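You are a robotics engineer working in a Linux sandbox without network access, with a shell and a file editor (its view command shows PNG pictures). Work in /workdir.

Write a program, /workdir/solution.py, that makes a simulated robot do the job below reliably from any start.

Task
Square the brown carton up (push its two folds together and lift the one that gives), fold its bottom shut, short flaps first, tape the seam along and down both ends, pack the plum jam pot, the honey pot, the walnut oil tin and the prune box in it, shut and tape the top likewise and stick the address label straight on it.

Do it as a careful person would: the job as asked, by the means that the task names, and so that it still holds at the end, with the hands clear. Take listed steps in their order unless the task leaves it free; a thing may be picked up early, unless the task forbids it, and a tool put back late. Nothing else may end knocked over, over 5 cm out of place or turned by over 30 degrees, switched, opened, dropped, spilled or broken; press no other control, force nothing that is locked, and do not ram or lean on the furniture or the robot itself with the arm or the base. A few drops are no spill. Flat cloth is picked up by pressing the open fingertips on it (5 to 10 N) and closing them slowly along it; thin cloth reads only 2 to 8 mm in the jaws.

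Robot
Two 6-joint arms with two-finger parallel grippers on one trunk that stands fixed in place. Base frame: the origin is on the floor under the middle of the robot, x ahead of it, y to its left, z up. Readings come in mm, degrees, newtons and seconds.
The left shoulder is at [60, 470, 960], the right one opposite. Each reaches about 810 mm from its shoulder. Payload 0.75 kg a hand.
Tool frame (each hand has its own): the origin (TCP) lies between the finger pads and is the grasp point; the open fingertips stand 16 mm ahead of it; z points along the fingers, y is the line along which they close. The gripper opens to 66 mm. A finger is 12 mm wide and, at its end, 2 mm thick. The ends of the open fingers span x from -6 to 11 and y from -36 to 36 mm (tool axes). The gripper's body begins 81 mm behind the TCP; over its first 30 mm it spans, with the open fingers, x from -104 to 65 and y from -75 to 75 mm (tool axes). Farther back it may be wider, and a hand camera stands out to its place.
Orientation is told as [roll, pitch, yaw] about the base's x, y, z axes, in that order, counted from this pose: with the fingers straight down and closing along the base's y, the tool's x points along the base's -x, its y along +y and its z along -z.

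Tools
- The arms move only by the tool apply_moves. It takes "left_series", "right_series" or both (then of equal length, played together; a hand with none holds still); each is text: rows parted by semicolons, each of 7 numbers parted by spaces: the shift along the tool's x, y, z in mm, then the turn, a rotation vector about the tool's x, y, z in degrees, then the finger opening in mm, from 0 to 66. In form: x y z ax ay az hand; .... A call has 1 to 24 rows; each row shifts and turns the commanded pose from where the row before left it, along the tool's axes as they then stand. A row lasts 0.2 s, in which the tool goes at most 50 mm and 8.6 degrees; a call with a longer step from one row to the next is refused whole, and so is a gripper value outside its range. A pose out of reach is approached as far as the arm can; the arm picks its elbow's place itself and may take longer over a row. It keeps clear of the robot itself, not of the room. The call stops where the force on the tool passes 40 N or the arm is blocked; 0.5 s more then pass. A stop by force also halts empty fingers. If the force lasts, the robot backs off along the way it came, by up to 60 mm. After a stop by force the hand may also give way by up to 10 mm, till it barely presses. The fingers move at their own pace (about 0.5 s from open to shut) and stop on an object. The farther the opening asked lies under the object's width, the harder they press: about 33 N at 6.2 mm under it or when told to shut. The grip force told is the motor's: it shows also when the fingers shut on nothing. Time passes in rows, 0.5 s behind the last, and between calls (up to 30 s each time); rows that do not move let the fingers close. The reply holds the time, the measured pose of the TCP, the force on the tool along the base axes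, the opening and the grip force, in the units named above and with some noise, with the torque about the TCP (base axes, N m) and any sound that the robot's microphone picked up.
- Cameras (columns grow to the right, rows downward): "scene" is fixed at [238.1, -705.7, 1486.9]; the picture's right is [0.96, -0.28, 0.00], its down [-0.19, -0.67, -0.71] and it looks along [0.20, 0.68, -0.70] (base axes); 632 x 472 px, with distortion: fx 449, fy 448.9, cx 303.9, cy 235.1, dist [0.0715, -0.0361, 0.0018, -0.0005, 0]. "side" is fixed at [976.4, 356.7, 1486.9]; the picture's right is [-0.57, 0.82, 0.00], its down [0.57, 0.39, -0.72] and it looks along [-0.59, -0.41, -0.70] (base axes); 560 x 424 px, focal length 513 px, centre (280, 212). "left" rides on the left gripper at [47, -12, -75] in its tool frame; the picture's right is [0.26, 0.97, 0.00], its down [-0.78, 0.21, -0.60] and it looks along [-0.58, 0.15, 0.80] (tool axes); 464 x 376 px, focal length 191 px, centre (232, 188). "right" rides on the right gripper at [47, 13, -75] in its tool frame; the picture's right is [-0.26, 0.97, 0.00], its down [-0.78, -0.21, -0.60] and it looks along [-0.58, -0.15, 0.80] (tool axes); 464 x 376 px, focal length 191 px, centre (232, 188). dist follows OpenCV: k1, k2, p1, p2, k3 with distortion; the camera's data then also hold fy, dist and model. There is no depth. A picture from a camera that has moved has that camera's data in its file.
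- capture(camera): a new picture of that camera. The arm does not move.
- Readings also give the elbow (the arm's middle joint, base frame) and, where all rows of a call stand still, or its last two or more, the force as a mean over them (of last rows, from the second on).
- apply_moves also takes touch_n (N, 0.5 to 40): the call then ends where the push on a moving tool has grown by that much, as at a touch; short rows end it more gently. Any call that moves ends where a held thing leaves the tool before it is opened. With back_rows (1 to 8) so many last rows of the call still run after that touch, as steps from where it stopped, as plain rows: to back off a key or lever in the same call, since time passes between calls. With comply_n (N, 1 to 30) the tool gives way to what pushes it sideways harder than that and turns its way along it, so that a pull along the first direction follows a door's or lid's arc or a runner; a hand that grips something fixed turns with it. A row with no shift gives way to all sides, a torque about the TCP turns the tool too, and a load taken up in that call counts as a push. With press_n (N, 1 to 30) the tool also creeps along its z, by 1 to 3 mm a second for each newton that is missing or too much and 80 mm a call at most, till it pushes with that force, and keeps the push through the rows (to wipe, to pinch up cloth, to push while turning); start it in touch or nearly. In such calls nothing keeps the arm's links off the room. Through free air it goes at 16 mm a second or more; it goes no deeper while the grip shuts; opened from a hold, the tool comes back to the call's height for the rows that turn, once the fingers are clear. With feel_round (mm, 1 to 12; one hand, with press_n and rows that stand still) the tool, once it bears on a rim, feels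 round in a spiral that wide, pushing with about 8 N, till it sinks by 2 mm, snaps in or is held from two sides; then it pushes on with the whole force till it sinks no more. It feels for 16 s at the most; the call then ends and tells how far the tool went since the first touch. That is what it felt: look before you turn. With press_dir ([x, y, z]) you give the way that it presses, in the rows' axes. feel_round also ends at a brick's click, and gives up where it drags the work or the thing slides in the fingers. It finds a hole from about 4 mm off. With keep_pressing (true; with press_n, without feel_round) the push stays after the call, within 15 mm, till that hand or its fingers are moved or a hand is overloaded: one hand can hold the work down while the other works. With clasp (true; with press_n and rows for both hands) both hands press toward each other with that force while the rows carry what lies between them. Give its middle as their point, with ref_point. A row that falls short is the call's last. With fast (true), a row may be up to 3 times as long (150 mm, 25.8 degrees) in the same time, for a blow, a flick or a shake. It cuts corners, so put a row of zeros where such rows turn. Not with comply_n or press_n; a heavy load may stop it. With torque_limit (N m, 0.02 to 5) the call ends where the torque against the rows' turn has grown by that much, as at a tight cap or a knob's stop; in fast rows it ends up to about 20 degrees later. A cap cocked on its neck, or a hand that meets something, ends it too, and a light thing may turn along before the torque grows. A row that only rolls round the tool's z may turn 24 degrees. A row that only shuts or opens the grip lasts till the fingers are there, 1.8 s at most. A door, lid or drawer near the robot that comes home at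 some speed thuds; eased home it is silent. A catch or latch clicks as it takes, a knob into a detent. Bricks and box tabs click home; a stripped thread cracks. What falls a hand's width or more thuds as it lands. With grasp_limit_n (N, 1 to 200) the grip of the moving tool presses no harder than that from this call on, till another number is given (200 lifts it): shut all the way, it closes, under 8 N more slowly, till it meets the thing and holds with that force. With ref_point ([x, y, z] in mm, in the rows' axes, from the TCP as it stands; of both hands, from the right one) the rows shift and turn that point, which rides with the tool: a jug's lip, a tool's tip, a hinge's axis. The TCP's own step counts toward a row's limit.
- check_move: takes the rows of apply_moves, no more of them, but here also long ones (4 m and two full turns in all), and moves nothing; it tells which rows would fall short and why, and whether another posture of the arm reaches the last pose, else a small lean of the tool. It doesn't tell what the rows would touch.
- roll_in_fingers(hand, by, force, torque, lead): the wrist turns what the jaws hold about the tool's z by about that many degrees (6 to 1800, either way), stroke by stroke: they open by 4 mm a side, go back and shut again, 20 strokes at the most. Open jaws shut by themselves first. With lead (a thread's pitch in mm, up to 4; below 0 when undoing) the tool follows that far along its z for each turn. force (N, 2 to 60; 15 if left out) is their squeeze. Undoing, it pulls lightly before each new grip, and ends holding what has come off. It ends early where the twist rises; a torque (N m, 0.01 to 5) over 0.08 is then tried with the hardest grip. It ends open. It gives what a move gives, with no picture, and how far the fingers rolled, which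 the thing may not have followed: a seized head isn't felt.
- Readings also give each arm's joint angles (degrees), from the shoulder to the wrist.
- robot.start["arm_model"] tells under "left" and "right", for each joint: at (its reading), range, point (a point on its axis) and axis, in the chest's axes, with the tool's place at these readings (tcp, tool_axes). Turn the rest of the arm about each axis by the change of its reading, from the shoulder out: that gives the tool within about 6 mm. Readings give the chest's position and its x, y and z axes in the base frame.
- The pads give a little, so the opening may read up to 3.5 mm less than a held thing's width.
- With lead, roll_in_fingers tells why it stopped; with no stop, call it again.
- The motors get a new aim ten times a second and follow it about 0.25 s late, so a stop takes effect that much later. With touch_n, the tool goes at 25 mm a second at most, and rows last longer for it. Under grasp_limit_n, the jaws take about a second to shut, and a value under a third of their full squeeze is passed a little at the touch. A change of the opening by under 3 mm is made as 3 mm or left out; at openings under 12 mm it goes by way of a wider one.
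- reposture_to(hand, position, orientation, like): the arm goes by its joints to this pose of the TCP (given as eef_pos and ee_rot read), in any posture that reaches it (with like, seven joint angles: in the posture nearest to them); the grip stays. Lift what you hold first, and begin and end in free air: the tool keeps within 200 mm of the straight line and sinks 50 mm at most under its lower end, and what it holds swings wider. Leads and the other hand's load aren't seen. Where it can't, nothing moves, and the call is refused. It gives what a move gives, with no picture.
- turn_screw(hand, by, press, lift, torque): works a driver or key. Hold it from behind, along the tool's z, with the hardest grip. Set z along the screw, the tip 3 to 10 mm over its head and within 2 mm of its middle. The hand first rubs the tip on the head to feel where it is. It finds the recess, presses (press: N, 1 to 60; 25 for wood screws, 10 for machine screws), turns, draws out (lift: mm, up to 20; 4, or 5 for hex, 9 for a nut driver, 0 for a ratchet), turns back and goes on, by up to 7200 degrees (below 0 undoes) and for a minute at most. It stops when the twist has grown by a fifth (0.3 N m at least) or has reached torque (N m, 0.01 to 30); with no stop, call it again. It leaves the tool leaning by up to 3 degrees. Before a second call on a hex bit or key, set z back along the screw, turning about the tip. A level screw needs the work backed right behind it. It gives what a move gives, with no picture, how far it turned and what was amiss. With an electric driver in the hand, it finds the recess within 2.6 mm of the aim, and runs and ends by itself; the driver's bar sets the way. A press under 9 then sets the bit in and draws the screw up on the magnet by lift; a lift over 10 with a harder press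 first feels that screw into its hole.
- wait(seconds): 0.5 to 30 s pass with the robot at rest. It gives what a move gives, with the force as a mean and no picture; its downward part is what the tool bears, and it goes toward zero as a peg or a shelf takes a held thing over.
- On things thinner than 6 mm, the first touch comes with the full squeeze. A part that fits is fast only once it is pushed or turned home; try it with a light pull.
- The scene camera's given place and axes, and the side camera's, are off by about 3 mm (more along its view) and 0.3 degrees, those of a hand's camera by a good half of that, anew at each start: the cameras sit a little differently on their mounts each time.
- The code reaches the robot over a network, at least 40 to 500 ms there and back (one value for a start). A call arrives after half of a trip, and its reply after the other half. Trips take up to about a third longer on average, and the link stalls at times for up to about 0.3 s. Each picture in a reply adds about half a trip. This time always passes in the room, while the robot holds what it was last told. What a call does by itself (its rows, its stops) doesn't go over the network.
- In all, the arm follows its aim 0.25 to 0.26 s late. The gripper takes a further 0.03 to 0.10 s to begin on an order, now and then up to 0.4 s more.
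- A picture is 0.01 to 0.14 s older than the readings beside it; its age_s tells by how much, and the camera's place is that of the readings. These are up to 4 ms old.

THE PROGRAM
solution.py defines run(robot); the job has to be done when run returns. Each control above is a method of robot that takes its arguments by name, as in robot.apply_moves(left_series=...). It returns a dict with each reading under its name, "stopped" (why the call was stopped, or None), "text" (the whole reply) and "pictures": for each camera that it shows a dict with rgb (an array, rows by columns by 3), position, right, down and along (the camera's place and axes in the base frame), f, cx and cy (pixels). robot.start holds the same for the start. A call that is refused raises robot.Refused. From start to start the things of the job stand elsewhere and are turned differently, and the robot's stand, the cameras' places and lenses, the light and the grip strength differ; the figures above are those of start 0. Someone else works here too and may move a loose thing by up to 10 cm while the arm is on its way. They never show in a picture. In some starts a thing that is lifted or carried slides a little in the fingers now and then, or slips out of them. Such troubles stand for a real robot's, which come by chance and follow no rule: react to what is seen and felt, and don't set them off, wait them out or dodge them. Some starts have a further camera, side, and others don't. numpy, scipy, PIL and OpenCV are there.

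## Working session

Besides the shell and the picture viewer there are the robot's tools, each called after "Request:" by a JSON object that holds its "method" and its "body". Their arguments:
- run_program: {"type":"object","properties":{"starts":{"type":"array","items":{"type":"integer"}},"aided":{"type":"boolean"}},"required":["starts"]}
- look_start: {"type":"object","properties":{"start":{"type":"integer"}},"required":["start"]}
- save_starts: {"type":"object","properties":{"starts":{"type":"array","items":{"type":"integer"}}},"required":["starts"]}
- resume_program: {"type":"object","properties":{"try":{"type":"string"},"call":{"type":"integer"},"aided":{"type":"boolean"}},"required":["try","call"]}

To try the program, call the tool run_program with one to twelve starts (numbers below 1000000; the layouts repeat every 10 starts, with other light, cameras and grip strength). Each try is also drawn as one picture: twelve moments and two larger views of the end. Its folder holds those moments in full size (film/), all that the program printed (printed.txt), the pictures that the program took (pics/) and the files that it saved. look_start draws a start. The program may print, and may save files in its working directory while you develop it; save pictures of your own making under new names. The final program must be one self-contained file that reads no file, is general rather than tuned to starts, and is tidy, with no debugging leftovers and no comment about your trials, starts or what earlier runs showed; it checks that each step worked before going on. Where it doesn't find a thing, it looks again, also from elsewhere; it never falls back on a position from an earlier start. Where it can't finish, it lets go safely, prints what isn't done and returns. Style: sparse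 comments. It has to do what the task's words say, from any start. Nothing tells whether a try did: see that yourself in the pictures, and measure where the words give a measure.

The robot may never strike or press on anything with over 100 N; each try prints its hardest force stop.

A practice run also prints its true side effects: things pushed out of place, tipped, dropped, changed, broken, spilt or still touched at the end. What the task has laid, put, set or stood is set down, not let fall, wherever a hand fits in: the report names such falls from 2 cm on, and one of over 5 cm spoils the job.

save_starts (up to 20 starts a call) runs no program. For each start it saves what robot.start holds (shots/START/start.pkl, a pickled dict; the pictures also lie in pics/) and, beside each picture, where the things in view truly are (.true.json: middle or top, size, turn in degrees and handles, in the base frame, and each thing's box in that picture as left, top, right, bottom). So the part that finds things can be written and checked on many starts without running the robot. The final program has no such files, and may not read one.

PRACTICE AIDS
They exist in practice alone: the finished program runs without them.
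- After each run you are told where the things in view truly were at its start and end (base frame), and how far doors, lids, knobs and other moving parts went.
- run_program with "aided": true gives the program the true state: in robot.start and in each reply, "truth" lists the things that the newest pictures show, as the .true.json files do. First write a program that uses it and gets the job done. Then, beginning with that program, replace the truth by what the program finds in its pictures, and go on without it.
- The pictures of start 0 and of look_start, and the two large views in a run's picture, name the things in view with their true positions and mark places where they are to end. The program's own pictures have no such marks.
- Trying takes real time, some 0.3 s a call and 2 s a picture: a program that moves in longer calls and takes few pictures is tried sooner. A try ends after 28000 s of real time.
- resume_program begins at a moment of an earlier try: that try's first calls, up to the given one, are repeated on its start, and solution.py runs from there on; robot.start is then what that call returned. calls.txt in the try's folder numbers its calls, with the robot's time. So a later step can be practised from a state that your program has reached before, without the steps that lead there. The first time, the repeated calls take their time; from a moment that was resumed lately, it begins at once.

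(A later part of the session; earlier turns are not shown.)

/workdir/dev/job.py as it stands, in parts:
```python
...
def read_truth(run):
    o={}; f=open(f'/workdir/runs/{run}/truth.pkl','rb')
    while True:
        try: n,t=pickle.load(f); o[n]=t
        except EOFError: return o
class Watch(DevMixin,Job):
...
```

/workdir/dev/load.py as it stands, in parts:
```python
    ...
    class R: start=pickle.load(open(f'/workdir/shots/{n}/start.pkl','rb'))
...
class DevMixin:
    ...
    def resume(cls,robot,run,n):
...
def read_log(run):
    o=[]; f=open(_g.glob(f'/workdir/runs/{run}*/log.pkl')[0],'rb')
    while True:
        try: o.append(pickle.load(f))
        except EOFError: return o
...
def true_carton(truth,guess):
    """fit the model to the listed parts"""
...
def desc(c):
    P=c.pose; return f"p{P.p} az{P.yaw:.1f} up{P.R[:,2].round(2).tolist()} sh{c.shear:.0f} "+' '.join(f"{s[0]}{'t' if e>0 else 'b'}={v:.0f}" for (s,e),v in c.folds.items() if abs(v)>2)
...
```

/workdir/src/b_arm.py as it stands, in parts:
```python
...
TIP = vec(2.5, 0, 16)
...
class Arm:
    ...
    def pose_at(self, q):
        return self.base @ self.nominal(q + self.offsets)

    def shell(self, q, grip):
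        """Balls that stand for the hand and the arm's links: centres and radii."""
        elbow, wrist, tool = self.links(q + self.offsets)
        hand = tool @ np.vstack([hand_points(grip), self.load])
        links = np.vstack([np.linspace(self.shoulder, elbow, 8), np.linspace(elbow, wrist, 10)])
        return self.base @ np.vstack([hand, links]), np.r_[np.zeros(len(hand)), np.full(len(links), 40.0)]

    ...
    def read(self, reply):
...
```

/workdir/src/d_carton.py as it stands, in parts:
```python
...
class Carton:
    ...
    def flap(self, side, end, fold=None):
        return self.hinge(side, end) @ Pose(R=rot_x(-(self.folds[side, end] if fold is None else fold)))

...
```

```bash
cd /workdir; cat > tmp/pl.py <<'EOF'
exec(open('/workdir/dev/load.py').read())
I=lambda v:' '.join(f'{x:4.0f}' for x in v)
for run,a,c in (('084_start21',158,162),('084_start22',158,162),('084_start28',162,166),('079_start1',157,161)):
    f=sorted(_g.glob(f'/workdir/runs/{run}/state_*.pkl')); b=Watch.resume(None,run,int(f[0].split('_')[-1][:-4])); A=b.left; print(run,b.gauge.p)
    for n,t,st,arms in read_log(run+'/../'+run):
        if a<=n<=c:
            q,aq,F,T,w=arms[0]; P=b.gauge.inv@A.pose_at(q); R=b.right; 
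            (S,r),(S2,r2)=A.shell(q,0),R.shell(arms[1][0],0); d=cdist(S,S2)-r[:,None]-r2; i,j=np.unravel_index(d.argmin(),d.shape)
            print(n,'tip',I(P@TIP),'e',I(A.pose_at(q).p-A.pose_at(aq).p),'F',I(F),'T',T,'| rail',*[I(P@vec(x,y,z))+' |' for x in(0,) for y in (np.sign(-P.R[2,1])*75,) for z in(-80,-105)],'block',I(P@vec(-106,np.sign(-P.R[2,1])*30,-140)),'gap',round(d.min()),I(S[i]))
EOF
python tmp/pl.py; diff old/src_083b/e_travel.py src/e_travel.py; diff old/src_083b/b_arm.py src/b_arm.py | cut -c1-160
```

```text
084_start21 [ 5.4 -1.   0. ]
158 tip  367  -42  756 e   -1   -2   -0 F    3  -11  -12 T [-0.1  0.1 -0.1] | rail  246  -29  763 |  227  -27  779 | block  239   83  828 gap 66  330  -51  893
159 tip  360  -37  763 e    4    2   -3 F    6  -16  -13 T [-0.3  0.1 -0.3] | rail  239  -26  776 |  221  -24  793 | block  234   85  843 gap 62  330  -48  903
160 tip  349  -29  778 e   18   12   -6 F    9  -14  -14 T [-0.3  0.  -0.3] | rail  229  -22  800 |  212  -21  818 | block  225   88  868 gap 56  329  -42  920
161 tip  340  -21  788 e   35   20   -8 F   13  -14  -16 T [ 0.  -0.1 -0.3] | rail  221  -17  813 |  204  -17  832 | block  217   91  884 gap 52  324  -39  930
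162 tip  313   29  816 e   10   -4   11 F    7  -17   -2 T [ 0.5 -0.2  0.3] | rail  194   42  839 |  177   45  857 | block  196  154  905 gap 72  258  -21  921
084_start22 [4.5 0.9 0. ]
158 tip  366  -41  753 e   -0    2   -3 F    2   -9  -12 T [-0.2  0.1 -0.3] | rail  245  -30  760 |  226  -28  776 | block  237   81  826 gap 67  328  -50  891
159 tip  360  -39  763 e    5    4   -3 F    6  -15  -13 T [-0.2  0.  -0.2] | rail  239  -29  775 |  221  -27  793 | block  233   82  842 gap 62  329  -47  902
160 tip  350  -29  777 e   22   16   -7 F    9  -12  -13 T [ 0.  -0.1 -0.3] | rail  230  -22  798 |  213  -21  817 | block  227   86  870 gap 55  328  -44  918
161 tip  339  -24  789 e   35   22   -7 F   12  -13  -15 T [ 0.  -0.1 -0.2] | rail  220  -21  813 |  203  -20  832 | block  215   88  884 gap 52  322  -39  930
162 tip  314   26  816 e   13   -3   11 F    8  -17   -3 T [ 0.1 -0.1  0.2] | rail  194   36  838 |  178   38  857 | block  193  149  903 gap 72  260  -21  921
084_start28 [4.6 1.2 0. ]
162 tip  365  -40  754 e   -1   -1   -2 F   -0   -1  -12 T [-0.2  0.1 -0.3] | rail  244  -29  760 |  225  -27  777 | block  236   82  827 gap 67  327  -50  891
163 tip  358  -36  764 e    4    4   -2 F    6  -16  -13 T [ 0.1 -0.1  0. ] | rail  237  -26  776 |  219  -24  793 | block  231   85  843 gap 62  327  -46  903
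164 tip  348  -30  777 e   20   12   -6 F   10  -14  -14 T [-0.  -0.1 -0.4] | rail  228  -23  797 |  211  -22  816 | block  224   86  868 gap 55  326  -45  918
165 tip  336  -22  789 e   33   19   -7 F   14  -14  -15 T [-0.  -0.1 -0.3] | rail  217  -19  813 |  200  -18  833 | block  212   90  885 gap 52  319  -38  930
166 tip  311   29  817 e   12   -3   12 F    8  -16   -4 T [ 0.2 -0.1  0.3] | rail  192   38  839 |  176   41  858 | block  190  151  904 gap 74  259  -19  922
079_start1 [ 4.5 -0.9  0. ]
157 tip  366  -36  761 e   -2    3   -7 F    4  -11  -10 T [-0.3  0.2 -0.2] | rail  245  -25  776 |  228  -23  794 | block  242   85  846 gap 69  338  -50  900
158 tip  357  -37  775 e    0    3   -4 F    5  -15   -9 T [-0.1 -0.1 -0.1] | rail  237  -26  796 |  221  -24  814 | block  237   84  865 gap 58  336  -50  916
159 tip  334  -39  793 e   -1    3   -6 F    1   -5   -8 T [-0.2 -0.  -0.2] | rail  216  -29  822 |  200  -28  841 | block  219   80  892 gap 48  321  -54  935
160 tip  318  -35  808 e   -0    2   -5 F    5  -16   -7 T [-0.2  0.  -0.2] | rail  201  -25  841 |  187  -24  861 | block  208   84  911 gap 46  312  -50  950
161 tip  315   39  819 e   -2    2   -5 F    3  -14   -6 T [ 0.2 -0.   0.3] | rail  198   49  852 |  184   50  873 | block  205  158  923 gap 81  309   24  962
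50c50,54
<         self.grip, self.push, self.push_at, self.load = OPEN, np.zeros(3), TIP, np.zeros((0, 3))
---
>         self.grip = OPEN
>         self.unload()
> 
>     def unload(self):
>         self.push_at, self.load = TIP, np.zeros((0, 3))
123a128,132
>     def within_reach(self, pose, reach, axis, about):
>         """The pose turned about an axis by as much as it takes to bring the wrist this near the shoulder."""
>         turned = [pose.turned(angle * axis, about) for angle in range(0, 45, 2)]
>         return next((each for each in turned if norm(each.ahead(-self.hand).p - self.shoulder) < reach), turned[-1])
> 
299a309,316
> 
>     def back_off(self, arm):
>         """Takes a hand up and off what it touches, by the first way that the arm can follow."""
>         for back, up in ((50, 70), (20, 70), (60, 30), (0, 50), (50, 0)):
>             route = [arm.aim + min(up, 25) * Z, arm.aim.ahead(-back) + up * Z]
>             if arm.track(dense([arm.aim, *route]), arm.aim_q):
>                 return self.move(arm, [(route[0], arm.grip, 0 * Z), route[1]], speed=15)
>         return self.press({arm: 0 * Z})
```

```bash
cd /workdir; cat > tmp/pl.py <<'EOF'
exec(open('/workdir/dev/load.py').read())
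I=lambda v:' '.join(f'{x:5.1f}' for x in v)
for run,a,c in (('084_start21',134,169),('084_start20',156,166)):
    f=sorted(_g.glob(f'/workdir/runs/{run}/state_*.pkl'),key=lambda f:int(f.split('_')[-1][:-4])); b=Watch.resume(None,run,int(f[1].split('_')[-1][:-4])); A=b.left; T=read_truth(run); g=b.carton.but(b.gauge.inv@b.carton.pose)
    for n,t,st,arms in read_log(run+'/../'+run):
        if a<=n<=c and n in T:
            q,aq,F,_,w=arms[0]; P=b.gauge.inv@A.pose_at(q); g=true_carton(T[n],g); Fl=g.flap('front',BOTTOM)
            print(n,'tip in flap',I(Fl.inv@(P@TIP)),'tipz',I((P@TIP)[2:]),'F',I(F),desc(g)[:110],len([k for k in T[n] if k[0]=='c']))
EOF
python tmp/pl.py
```

```text
136 tip in flap -13.7 103.6  93.6 tipz 854.5 F   1.4  -1.0  -7.9 p[466.4 -48.8 749.9] az90.3 up[1.0, 0.01, -0.04] sh2 bb=-47 10
137 tip in flap -23.6 132.1 119.8 tipz 883.1 F   2.4  -4.4  -6.9 p[466.4 -49.4 749.6] az90.3 up[1.0, 0.01, -0.04] sh2 bb=-47 10
138 tip in flap   6.9 106.7  99.3 tipz 856.2 F  -1.1   2.9   3.1 p[466.4 -49.6 749.3] az90.3 up[1.0, 0.01, -0.03] sh2 bb=-47 10
139 tip in flap  55.8  41.2  82.2 tipz 790.2 F  -1.0  12.0   4.6 p[466.3 -49.8 749.2] az90.3 up[1.0, 0.0, -0.03] sh2 bb=-47 10
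140 tip in flap  66.8  14.9  62.9 tipz 763.2 F  -3.4  11.7   5.0 p[466.3 -49.9 749.1] az90.2 up[1.0, 0.0, -0.03] sh2 bb=-47 10
141 tip in flap  64.5   3.4  46.7 tipz 751.1 F  -4.6  12.6   4.9 p[466.3 -49.9 749.1] az90.2 up[1.0, 0.0, -0.03] sh2 bb=-47 10
142 tip in flap  65.1   3.0  46.6 tipz 750.7 F  -3.6  11.2   6.6 p[466.3 -49.9 749.1] az90.2 up[1.0, 0.0, -0.03] sh2 bb=-47 10
143 tip in flap  64.4   0.8  47.8 tipz 743.0 F  -3.4   4.8  20.0 p[466.3 -50.  749. ] az90.3 up[1.0, 0.0, -0.0] sh4 bb=-49 10
144 tip in flap  64.3   1.0  47.8 tipz 743.0 F  -2.9   5.9  21.1 p[466.3 -49.9 750.5] az90.3 up[1.0, 0.0, -0.0] sh5 bb=-49 10
145 tip in flap  64.3   1.1  47.8 tipz 743.0 F  -3.5   7.0  20.6 p[466.3 -48.5 760. ] az90.3 up[1.0, 0.0, 0.0] sh13 bb=-50 10
146 tip in flap  64.2   1.0  47.8 tipz 743.0 F  -3.3   5.6  21.1 p[466.3 -45.9 769.1] az90.3 up[1.0, 0.01, 0.0] sh20 bb=-50 10
147 tip in flap  64.3   1.1  47.9 tipz 743.0 F  -2.2   5.0  20.3 p[466.4 -40.9 780.2] az90.3 up[1.0, 0.0, 0.0] sh29 bb=-50 11
148 tip in flap  65.1   1.3  47.9 tipz 743.4 F  -3.0   4.5  20.3 p[466.5 -32.7 792.2] az90.3 up[1.0, 0.0, -0.0] sh40 bb=-51 11
149 tip in flap  65.1   1.5  48.0 tipz 743.4 F  -3.5   5.0  21.0 p[466.4 -23.  801.5] az90.3 up[1.0, 0.01, -0.0] sh50 bb=-50 11
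150 tip in flap  65.1   1.7  48.2 tipz 743.4 F  -3.0   5.3  20.8 p[466.5  -9.9 810.3] az90.3 up[1.0, 0.01, 0.0] sh63 bb=-51 11
151 tip in flap  65.1   1.4  48.2 tipz 743.4 F  -2.6   3.7  21.0 p[466.5   6.  816.4] az90.3 up[1.0, 0.01, -0.0] sh76 bb=-50 11
152 tip in flap  64.7   1.7  47.3 tipz 743.4 F  -3.1   4.8  20.8 p[466.5  23.1 818.6] az90.2 up[1.0, 0.0, -0.0] sh89 bb=-50 11
153 tip in flap  64.6   1.7  47.4 tipz 743.4 F  -3.2   3.4  20.7 p[466.4  38.8 817.3] az90.3 up[1.0, 0.0, 0.0] sh101 bb=-51 11
154 tip in flap  64.5   1.7  47.6 tipz 743.4 F  -2.0   5.0  20.4 p[466.5  53.5 812.9] az90.3 up[1.0, 0.01, 0.0] sh113 bb=-51 rb=-4 11
155 tip in flap  64.4   1.6  47.6 tipz 743.5 F  -2.3   4.8  19.7 p[466.5  62.5 808.3] az90.3 up[1.0, 0.01, 0.0] sh120 bb=-51 rb=-16 11
156 tip in flap  64.2   1.3  47.7 tipz 743.3 F  -2.9   5.1  19.7 p[466.5  63.1 808. ] az90.3 up[1.0, 0.01, -0.0] sh121 bb=-51 rb=-17 11
157 tip in flap  64.9   1.7  47.4 tipz 743.8 F  -2.8   9.1  21.6 p[466.4  -2.3 814. ] az90.2 up[1.0, 0.0, 0.0] sh69 bb=-50 rb=-4 11
158 tip in flap  65.3   2.1  48.7 tipz 755.8 F   2.9 -10.8 -12.1 p[468.2  -4.3 819. ] az89.9 up[1.0, -0.0, -0.04] sh69 fb=3 bb=-47 rb=-4 11
159 tip in flap  65.1   1.4  47.9 tipz 763.3 F   6.0 -15.6 -13.2 p[463.7  -1.4 820.4] az90.1 up[1.0, 0.0, -0.1] sh67 ft=4 fb=4 bb=-43 rb=-4 11
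160 tip in flap  64.8   1.6  48.1 tipz 778.3 F   9.2 -14.2 -13.9 p[455.3   5.6 824.8] az91.6 up[0.99, 0.03, -0.16] sh64 ft=5 fb=4 bb=-39 rb=-4 11
161 tip in flap  64.6   1.1  47.5 tipz 788.1 F  12.9 -14.2 -15.6 p[447.8  11.6 827.5] az92.4 up[0.97, 0.04, -0.22] sh61 ft=6 fb=4 bb=-35 rb=-4 11
162 tip in flap  65.1   1.0  48.3 tipz 816.2 F   6.9 -16.8  -2.1 p[424.2  42.4 832. ] az92.1 up[0.93, 0.04, -0.36] sh42 ft=6 fb=-4 bb=-32 rb=-4 11
167 tip in flap -21.3 132.7 117.6 tipz 928.2 F   3.6  -8.5  -3.6 p[452.2  17.8 829.8] az91.6 up[0.98, 0.04, -0.18] sh58 ft=6 bb=-39 rb=-4 11
168 tip in flap -25.0 182.9 140.9 tipz 981.3 F   4.8  -9.0  -1.3 p[452.3  17.6 829.5] az91.6 up[0.98, 0.04, -0.18] sh58 ft=6 bb=-39 rb=-4 11
169 tip in flap -212.7 223.9  87.8 tipz 1021.3 F   7.9  -5.6   1.4 p[452.3  17.5 829.3] az91.6 up[0.98, 0.04, -0.18] sh58 ft=6 bb=-39 rb=-4 11
156 tip in flap  65.5   1.6  49.5 tipz 743.4 F  -4.6   6.2  22.8 p[469.7  63.2 808.6] az90.6 up[1.0, 0.01, -0.0] sh120 bb=-52 rb=-17 11
157 tip in flap  66.0   2.0  49.6 tipz 743.9 F  -2.3   5.5  22.5 p[470.2  -1.1 814. ] az90.7 up[1.0, 0.01, 0.0] sh69 bb=-51 rb=-4 11
158 tip in flap  65.4   2.2  49.7 tipz 748.8 F   2.1  -6.6  -8.0 p[469.7   0.  816.9] az90.5 up[1.0, 0.01, -0.03] sh68 fb=-2 bb=-49 rb=-4 11
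159 tip in flap  64.8   1.6  49.3 tipz 759.2 F   5.6 -14.5 -10.9 p[465.8   2.5 819.2] az91.0 up[1.0, 0.02, -0.08] sh66 ft=3 bb=-45 rb=-4 11
160 tip in flap  65.4   2.6  49.6 tipz 775.2 F   5.2   0.2 -11.3 p[458.    7.6 822.7] az92.4 up[0.99, 0.04, -0.15] sh64 ft=5 fb=3 bb=-40 rb=-4 11
161 tip in flap  65.2   2.1  49.9 tipz 787.4 F  12.9 -12.4 -12.5 p[449.4  14.4 826.8] az93.9 up[0.98, 0.07, -0.21] sh61 ft=6 fb=4 bb=-36 rb=-4 11
162 tip in flap  65.1   2.3  49.3 tipz 813.6 F   8.2 -16.0  -0.9 p[429.   42.5 832.6] az91.1 up[0.93, 0.03, -0.36] sh44 ft=6 fb=-7 bb=-34 rb=-4 11
```

```bash
cd /workdir; wc -l src/*.py
```

```text
   135 src/a_geometry.py
   337 src/b_arm.py
   136 src/c_camera.py
   170 src/c_edges.py
    78 src/d_carton.py
    90 src/d_things.py
   101 src/e_travel.py
   191 src/f_sight.py
   179 src/g_square.py
   159 src/h_shut.py
   155 src/i_tape.py
   106 src/j_turn.py
    78 src/k_pack.py
    85 src/l_label.py
    28 src/m_job.py
  2028 total
```

```bash
cd /workdir; cat src/g_square.py
```

```text
BACK, FRONT = ('back', BOTTOM), ('front', BOTTOM)
CREASE = Pose(-HEIGHT / 2 * Z, axes(Y, x=Z))
OPENING_PLACE = Pose((420, 25, TABLE + 2))
SQUEEZING_PLACE = Pose((420, -30, TABLE), rot_z(43))
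STATIONS = {BOTTOM: Pose((378, 40, TABLE), rot_z(45)), TOP: Pose((397, 28, TABLE), rot_z(52))}


def at_tip(point, R):
    return Pose.placing(TIP, point, R)


def slanted(azimuth, elevation):
    return axes(heading(azimuth, elevation), x=-Z)


class Squaring:
    """Opens the flat carton and leaves it square at the station, bottom up."""

    @property
    def crease(self):
        """Frame of the lying carton's lowest bottom crease: x toward its top, y toward its left fold."""
        return self.carton.wall('front') @ CREASE

    def lying(self, crease, shear, fold):
        carton = self.carton.but(shear=shear, folds={BACK: fold})
        return carton.but(crease @ (carton.wall('front') @ CREASE).inv @ carton.pose)

    def standing(self, place, shear, back, front=0.0, gap=0.0):
        return Carton(place @ Pose(R=rot_x(180)), shear, {BACK: back, FRONT: front}).resting(gap)

    def holds_card(self, arm):
        return 1.2 < arm.width < 5.5

    def take_flap(self, arm, grasp, grip=36):
        """Grips the flap that `grasp` tells for a carton."""
        for _ in range(3):
            self.come_to(lambda: {arm: (grip, [grasp(self.carton).ahead(-60), grasp(self.carton)])})
            self.lead({arm: [grasp(self.carton).ahead(-back) for back in (52, 40, 18)]}, speed=12)
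            self.settle({arm: grasp(self.carton)}, tolerance=3, tries=2)
            self.set_grip(arm, 0)
            if self.holds_card(arm):
                return
            self.let_go(arm)
        raise Failure(f'the {arm.name} hand cannot grip the flap')

    def let_go(self, *arms):
        self.follow({arm: (arm.aim, 40, 0 * Z) for arm in arms}, rest=2)
        self.follow({arm: arm.aim.ahead(-60) for arm in arms}, speed=12)

    def hold_flat(self):
        """Presses a left fingertip on the carton, after sliding it to where there is room to open it."""
        left = self.left
        spot = lambda crease, up: at_tip(crease @ vec(62, -88, 9 + up), axes(heading(-60, -48), x=heading(210)))
        self.come_to(lambda: {left: (0, [spot(self.crease, 70), spot(self.crease, 0), spot(OPENING_PLACE, 0)])})
        start = self.crease
        self.lead({left: [spot(start, 40), spot(start, 12), (spot(start, 2), 0, -3 * Z), (spot(start, 0), 0, -6 * Z)]})
        goal = Pose(OPENING_PLACE.p, start.R)
        if start.gap(goal)[0] > 15:
            self.lead({left: [spot(each, 0) for each in dense([start, goal], 15)[1:]]}, free=Z, limit=25)
            self.carton = self.lying(goal, self.carton.shear, 0)
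        self.press({left: -10 * Z}, rest=1)
        self.look()

    def catch_flap(self, height):
        """Slides the right hand's lower finger under the upper bottom flap, lifts it and grips it."""
        left, right = self.left, self.right
        finger = lambda out, up: self.crease @ Pose.placing(TIP + 34 * Y, vec(-out, -127, up), rot_y(38) @ axes(X, x=-Y))
        under = lambda angle, radius: finger(radius * cosd(angle), 6 + radius * sind(angle))
        self.approach(right, OPEN, [finger(95, 70), finger(88, height), under(36, 42)])
        self.lead({right: [finger(92, 25), finger(90, 10)]}, speed=15)
        self.settle({right: finger(87, height)})
        self.move(right, right.aim + 20 * self.crease.R[:, 0], speed=4, rest=2)
        anchor = Pose((*left.pose.p[:2], left.aim.p[2]), left.aim.R), 0, self.crease.R @ vec(-2.5, 0, -10)
        arc = [under(*each) for each in ((4, 68), (10, 64), (20, 61), (30, 58), (38, 55), (40, 48), (40, 44))]
        self.lead({left: [anchor] * len(arc), right: arc}, free=Z)
        self.move(right, [(right.aim @ Pose((0, 31 * k, 0)), OPEN * (1 - k)) for k in (0.25, 0.5, 0.75, 1)], speed=4, rest=3)
        return self.holds_card(right)

    def raise_flap(self):
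        """Leaves the upper bottom flap standing up, as a handle."""
        left, right = self.left, self.right
        self.hold_flat()
        for height in (2, 0.5, 3.5, 2):
            if self.catch_flap(height):
                break
            self.let_go(right)
            self.look()
        else:
            raise Failure('no finger gets under the flap')
        self.move(left, [(left.aim + 25 * Z, 0, 0 * Z), left.aim + vec(-20, 120, 120)], speed=15)
        self.look(self.carton.but(folds={BACK: -38}))
        along, _, radius = self.carton.flap(*BACK).inv @ (right.pose @ TIP)
        bent = lambda fold, push: (self.lying(OPENING_PLACE, 2, fold).grasp(*BACK, along, radius, -1), 0, -push * Z)
        self.lead({right: [bent(*each) for each in ((-45, 0), (-60, 2), (-75, 4), (-90, 5), (-98, 5), (-75, 2), (-55, 0), (-48, 0))]})
        self.let_go(right)
        self.look(self.lying(OPENING_PLACE, 2, -46))
        self.review(BACK)
        return self.carton.folds[BACK] < -25

    def by_back_flap(self, carton):
        return carton.grasp(*BACK, -62, 44, -1, -16)

    def by_front_flap(self, carton):
        return carton.grasp(*FRONT, -75, 44, 1, -18)

    def onto_front_flap(self, carton):
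        return self.by_front_flap(carton.but(folds={FRONT: min(carton.folds[FRONT], -12)}))

    def open_sleeve(self):
        """The left hand pins the side on the table; the right lifts the free fold and pushes it toward the other."""
        left, right = self.left, self.right
        self.take_flap(right, self.by_back_flap)
        self.lead({right: [self.by_back_flap(self.lying(OPENING_PLACE, 2, -50))] * 2})
        self.look(self.lying(OPENING_PLACE, 2, -50))
        crease = self.crease
        pin = lambda out, left_by, up, slope: crease @ at_tip(vec(-out, left_by - 68, up), axes(heading(-8, -slope), x=-Y))
        self.approach(left, 0, [pin(100, 60, 110, 48), pin(85, 10, 45, 45), pin(50, 0, 2, 41)])
        self.lead({left: [pin(85, 10, 45, 45), pin(62, 0, 20, 42), pin(50, 0, 8, 41), pin(50, 0, 8, 41)]}, speed=12)
        self.move(left, (left.aim - 6 * Z, 0, -15 * Z), rest=1)
        opened = lambda shear: self.by_back_flap(self.lying(crease, shear, -50))
        self.lead({right: [opened(shear) for shear in (6, 12, 20, 30, 40, 50, 62, 75, 88, 100, 112, 120, 120)]}, limit=25)
        self.move(right, [opened(shear) for shear in (105, 90, 78, 68)], speed=10, rest=1)
        self.move(left, (pin(50, 0, 14, 41), 0, 0 * Z))
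        self.lead({left: [pin(62, 0, 24, 44), pin(85, 0, 40, 48), pin(102, 5, 50, 50), pin(104, 80, 60, 50)]}, speed=12)
        self.look(self.lying(crease, 66, -50))
        self.travel(left, at_tip(vec(340, 260, 1020), slanted(-50, -60)))
        if self.holds_card(right) and self.look() and 45 < self.carton.shear < 110:
            return True
        self.let_go(right)
        self.look_again(*[self.lying(crease, shear, -46) for shear in (2, 20, 40, 66)])
        return False

    def stand_up(self):
        """Lifts the sleeve by its flap and stands it on its top flaps."""
        right, place = self.right, SQUEEZING_PLACE
        start, way = self.carton, []
        for share in np.linspace(0, 1, 13):
            tip, turn = 74 * share, (place.yaw - start.pose.yaw) * np.clip((share - 0.2) / 0.7, 0, 1)
            pose = Pose(start.pose.p + share * (place.p - start.pose.p), rot_z(turn) @ rot_y(tip) @ start.pose.R)
            way.append(start.but(pose, folds={BACK: -50 + 9 * (cosd(tip) - 1.4 * sind(tip))}).resting(18))
        self.move(right, [self.by_back_flap(carton) for carton in way], speed=15, rest=1)
        for fold in (-42, -32):
            self.settle({right: self.by_back_flap(self.standing(place, start.shear, fold))}, tolerance=3, tries=2)
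        stood = self.standing(place, start.shear + 4, -32)
        if not self.look(stood):
            self.look_again(stood)

    def carry(self, cartons, push=0.0, **options):
        """Moves both hands, on the long bottom flaps, through these states of the carton."""
        effort = lambda carton: push * max(0, carton.shear - 70) / 70 * carton.pose.R @ heading(90 - carton.shear)
        self.lead({self.left: [(self.by_front_flap(carton), 0, -effort(carton)) for carton in cartons],
                   self.right: [(self.by_back_flap(carton), 0, effort(carton)) for carton in cartons]}, speed=10, **options)

    def squeeze(self, peak):
        """Pushes the folds on past square, so that the creases spring back to it."""
        sheared = lambda shear: self.standing(SQUEEZING_PLACE, shear, -30, -22, 3)
        self.carry([sheared(shear) for shear in np.arange(peak, self.carton.shear, -10)[::-1]] + [sheared(peak)], 6)
        self.look(sheared(peak))
        self.carry([sheared(shear) for shear in (125, 110, 98, 90, 90)])

    def make_square(self, peak):
        for arm, grasp, grip in ((self.right, self.by_back_flap, 36), (self.left, self.onto_front_flap, 50)):
            if not self.holds_card(arm):
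                self.take_flap(arm, grasp, grip)
        self.squeeze(peak)
        self.carry([self.standing(SQUEEZING_PLACE, 90, fold, fold, 1) for fold in (-45, -60, -75, -75, -55, -40)])
        self.carry([self.standing(place, 90, -38, -38, 4) for place in dense([SQUEEZING_PLACE, STATIONS[BOTTOM]], 30)[1:]]
                   + [self.standing(STATIONS[BOTTOM], 90, -38, -38)] * 2)
        self.let_go(*self.arms)
        square = self.standing(STATIONS[BOTTOM], 88, -38, -38)
        if not self.look(square):
            self.look_again(square, square.but(shear=70))
        return self.carton.shear > 83

    def square_up(self):
        persist(self.raise_flap, 'the flap does not stay up', 2)
        persist(self.open_sleeve, 'the carton does not open')
        self.stand_up()
        require(any(self.make_square(peak) for peak in (142, 150)), 'the carton does not stay square')
```

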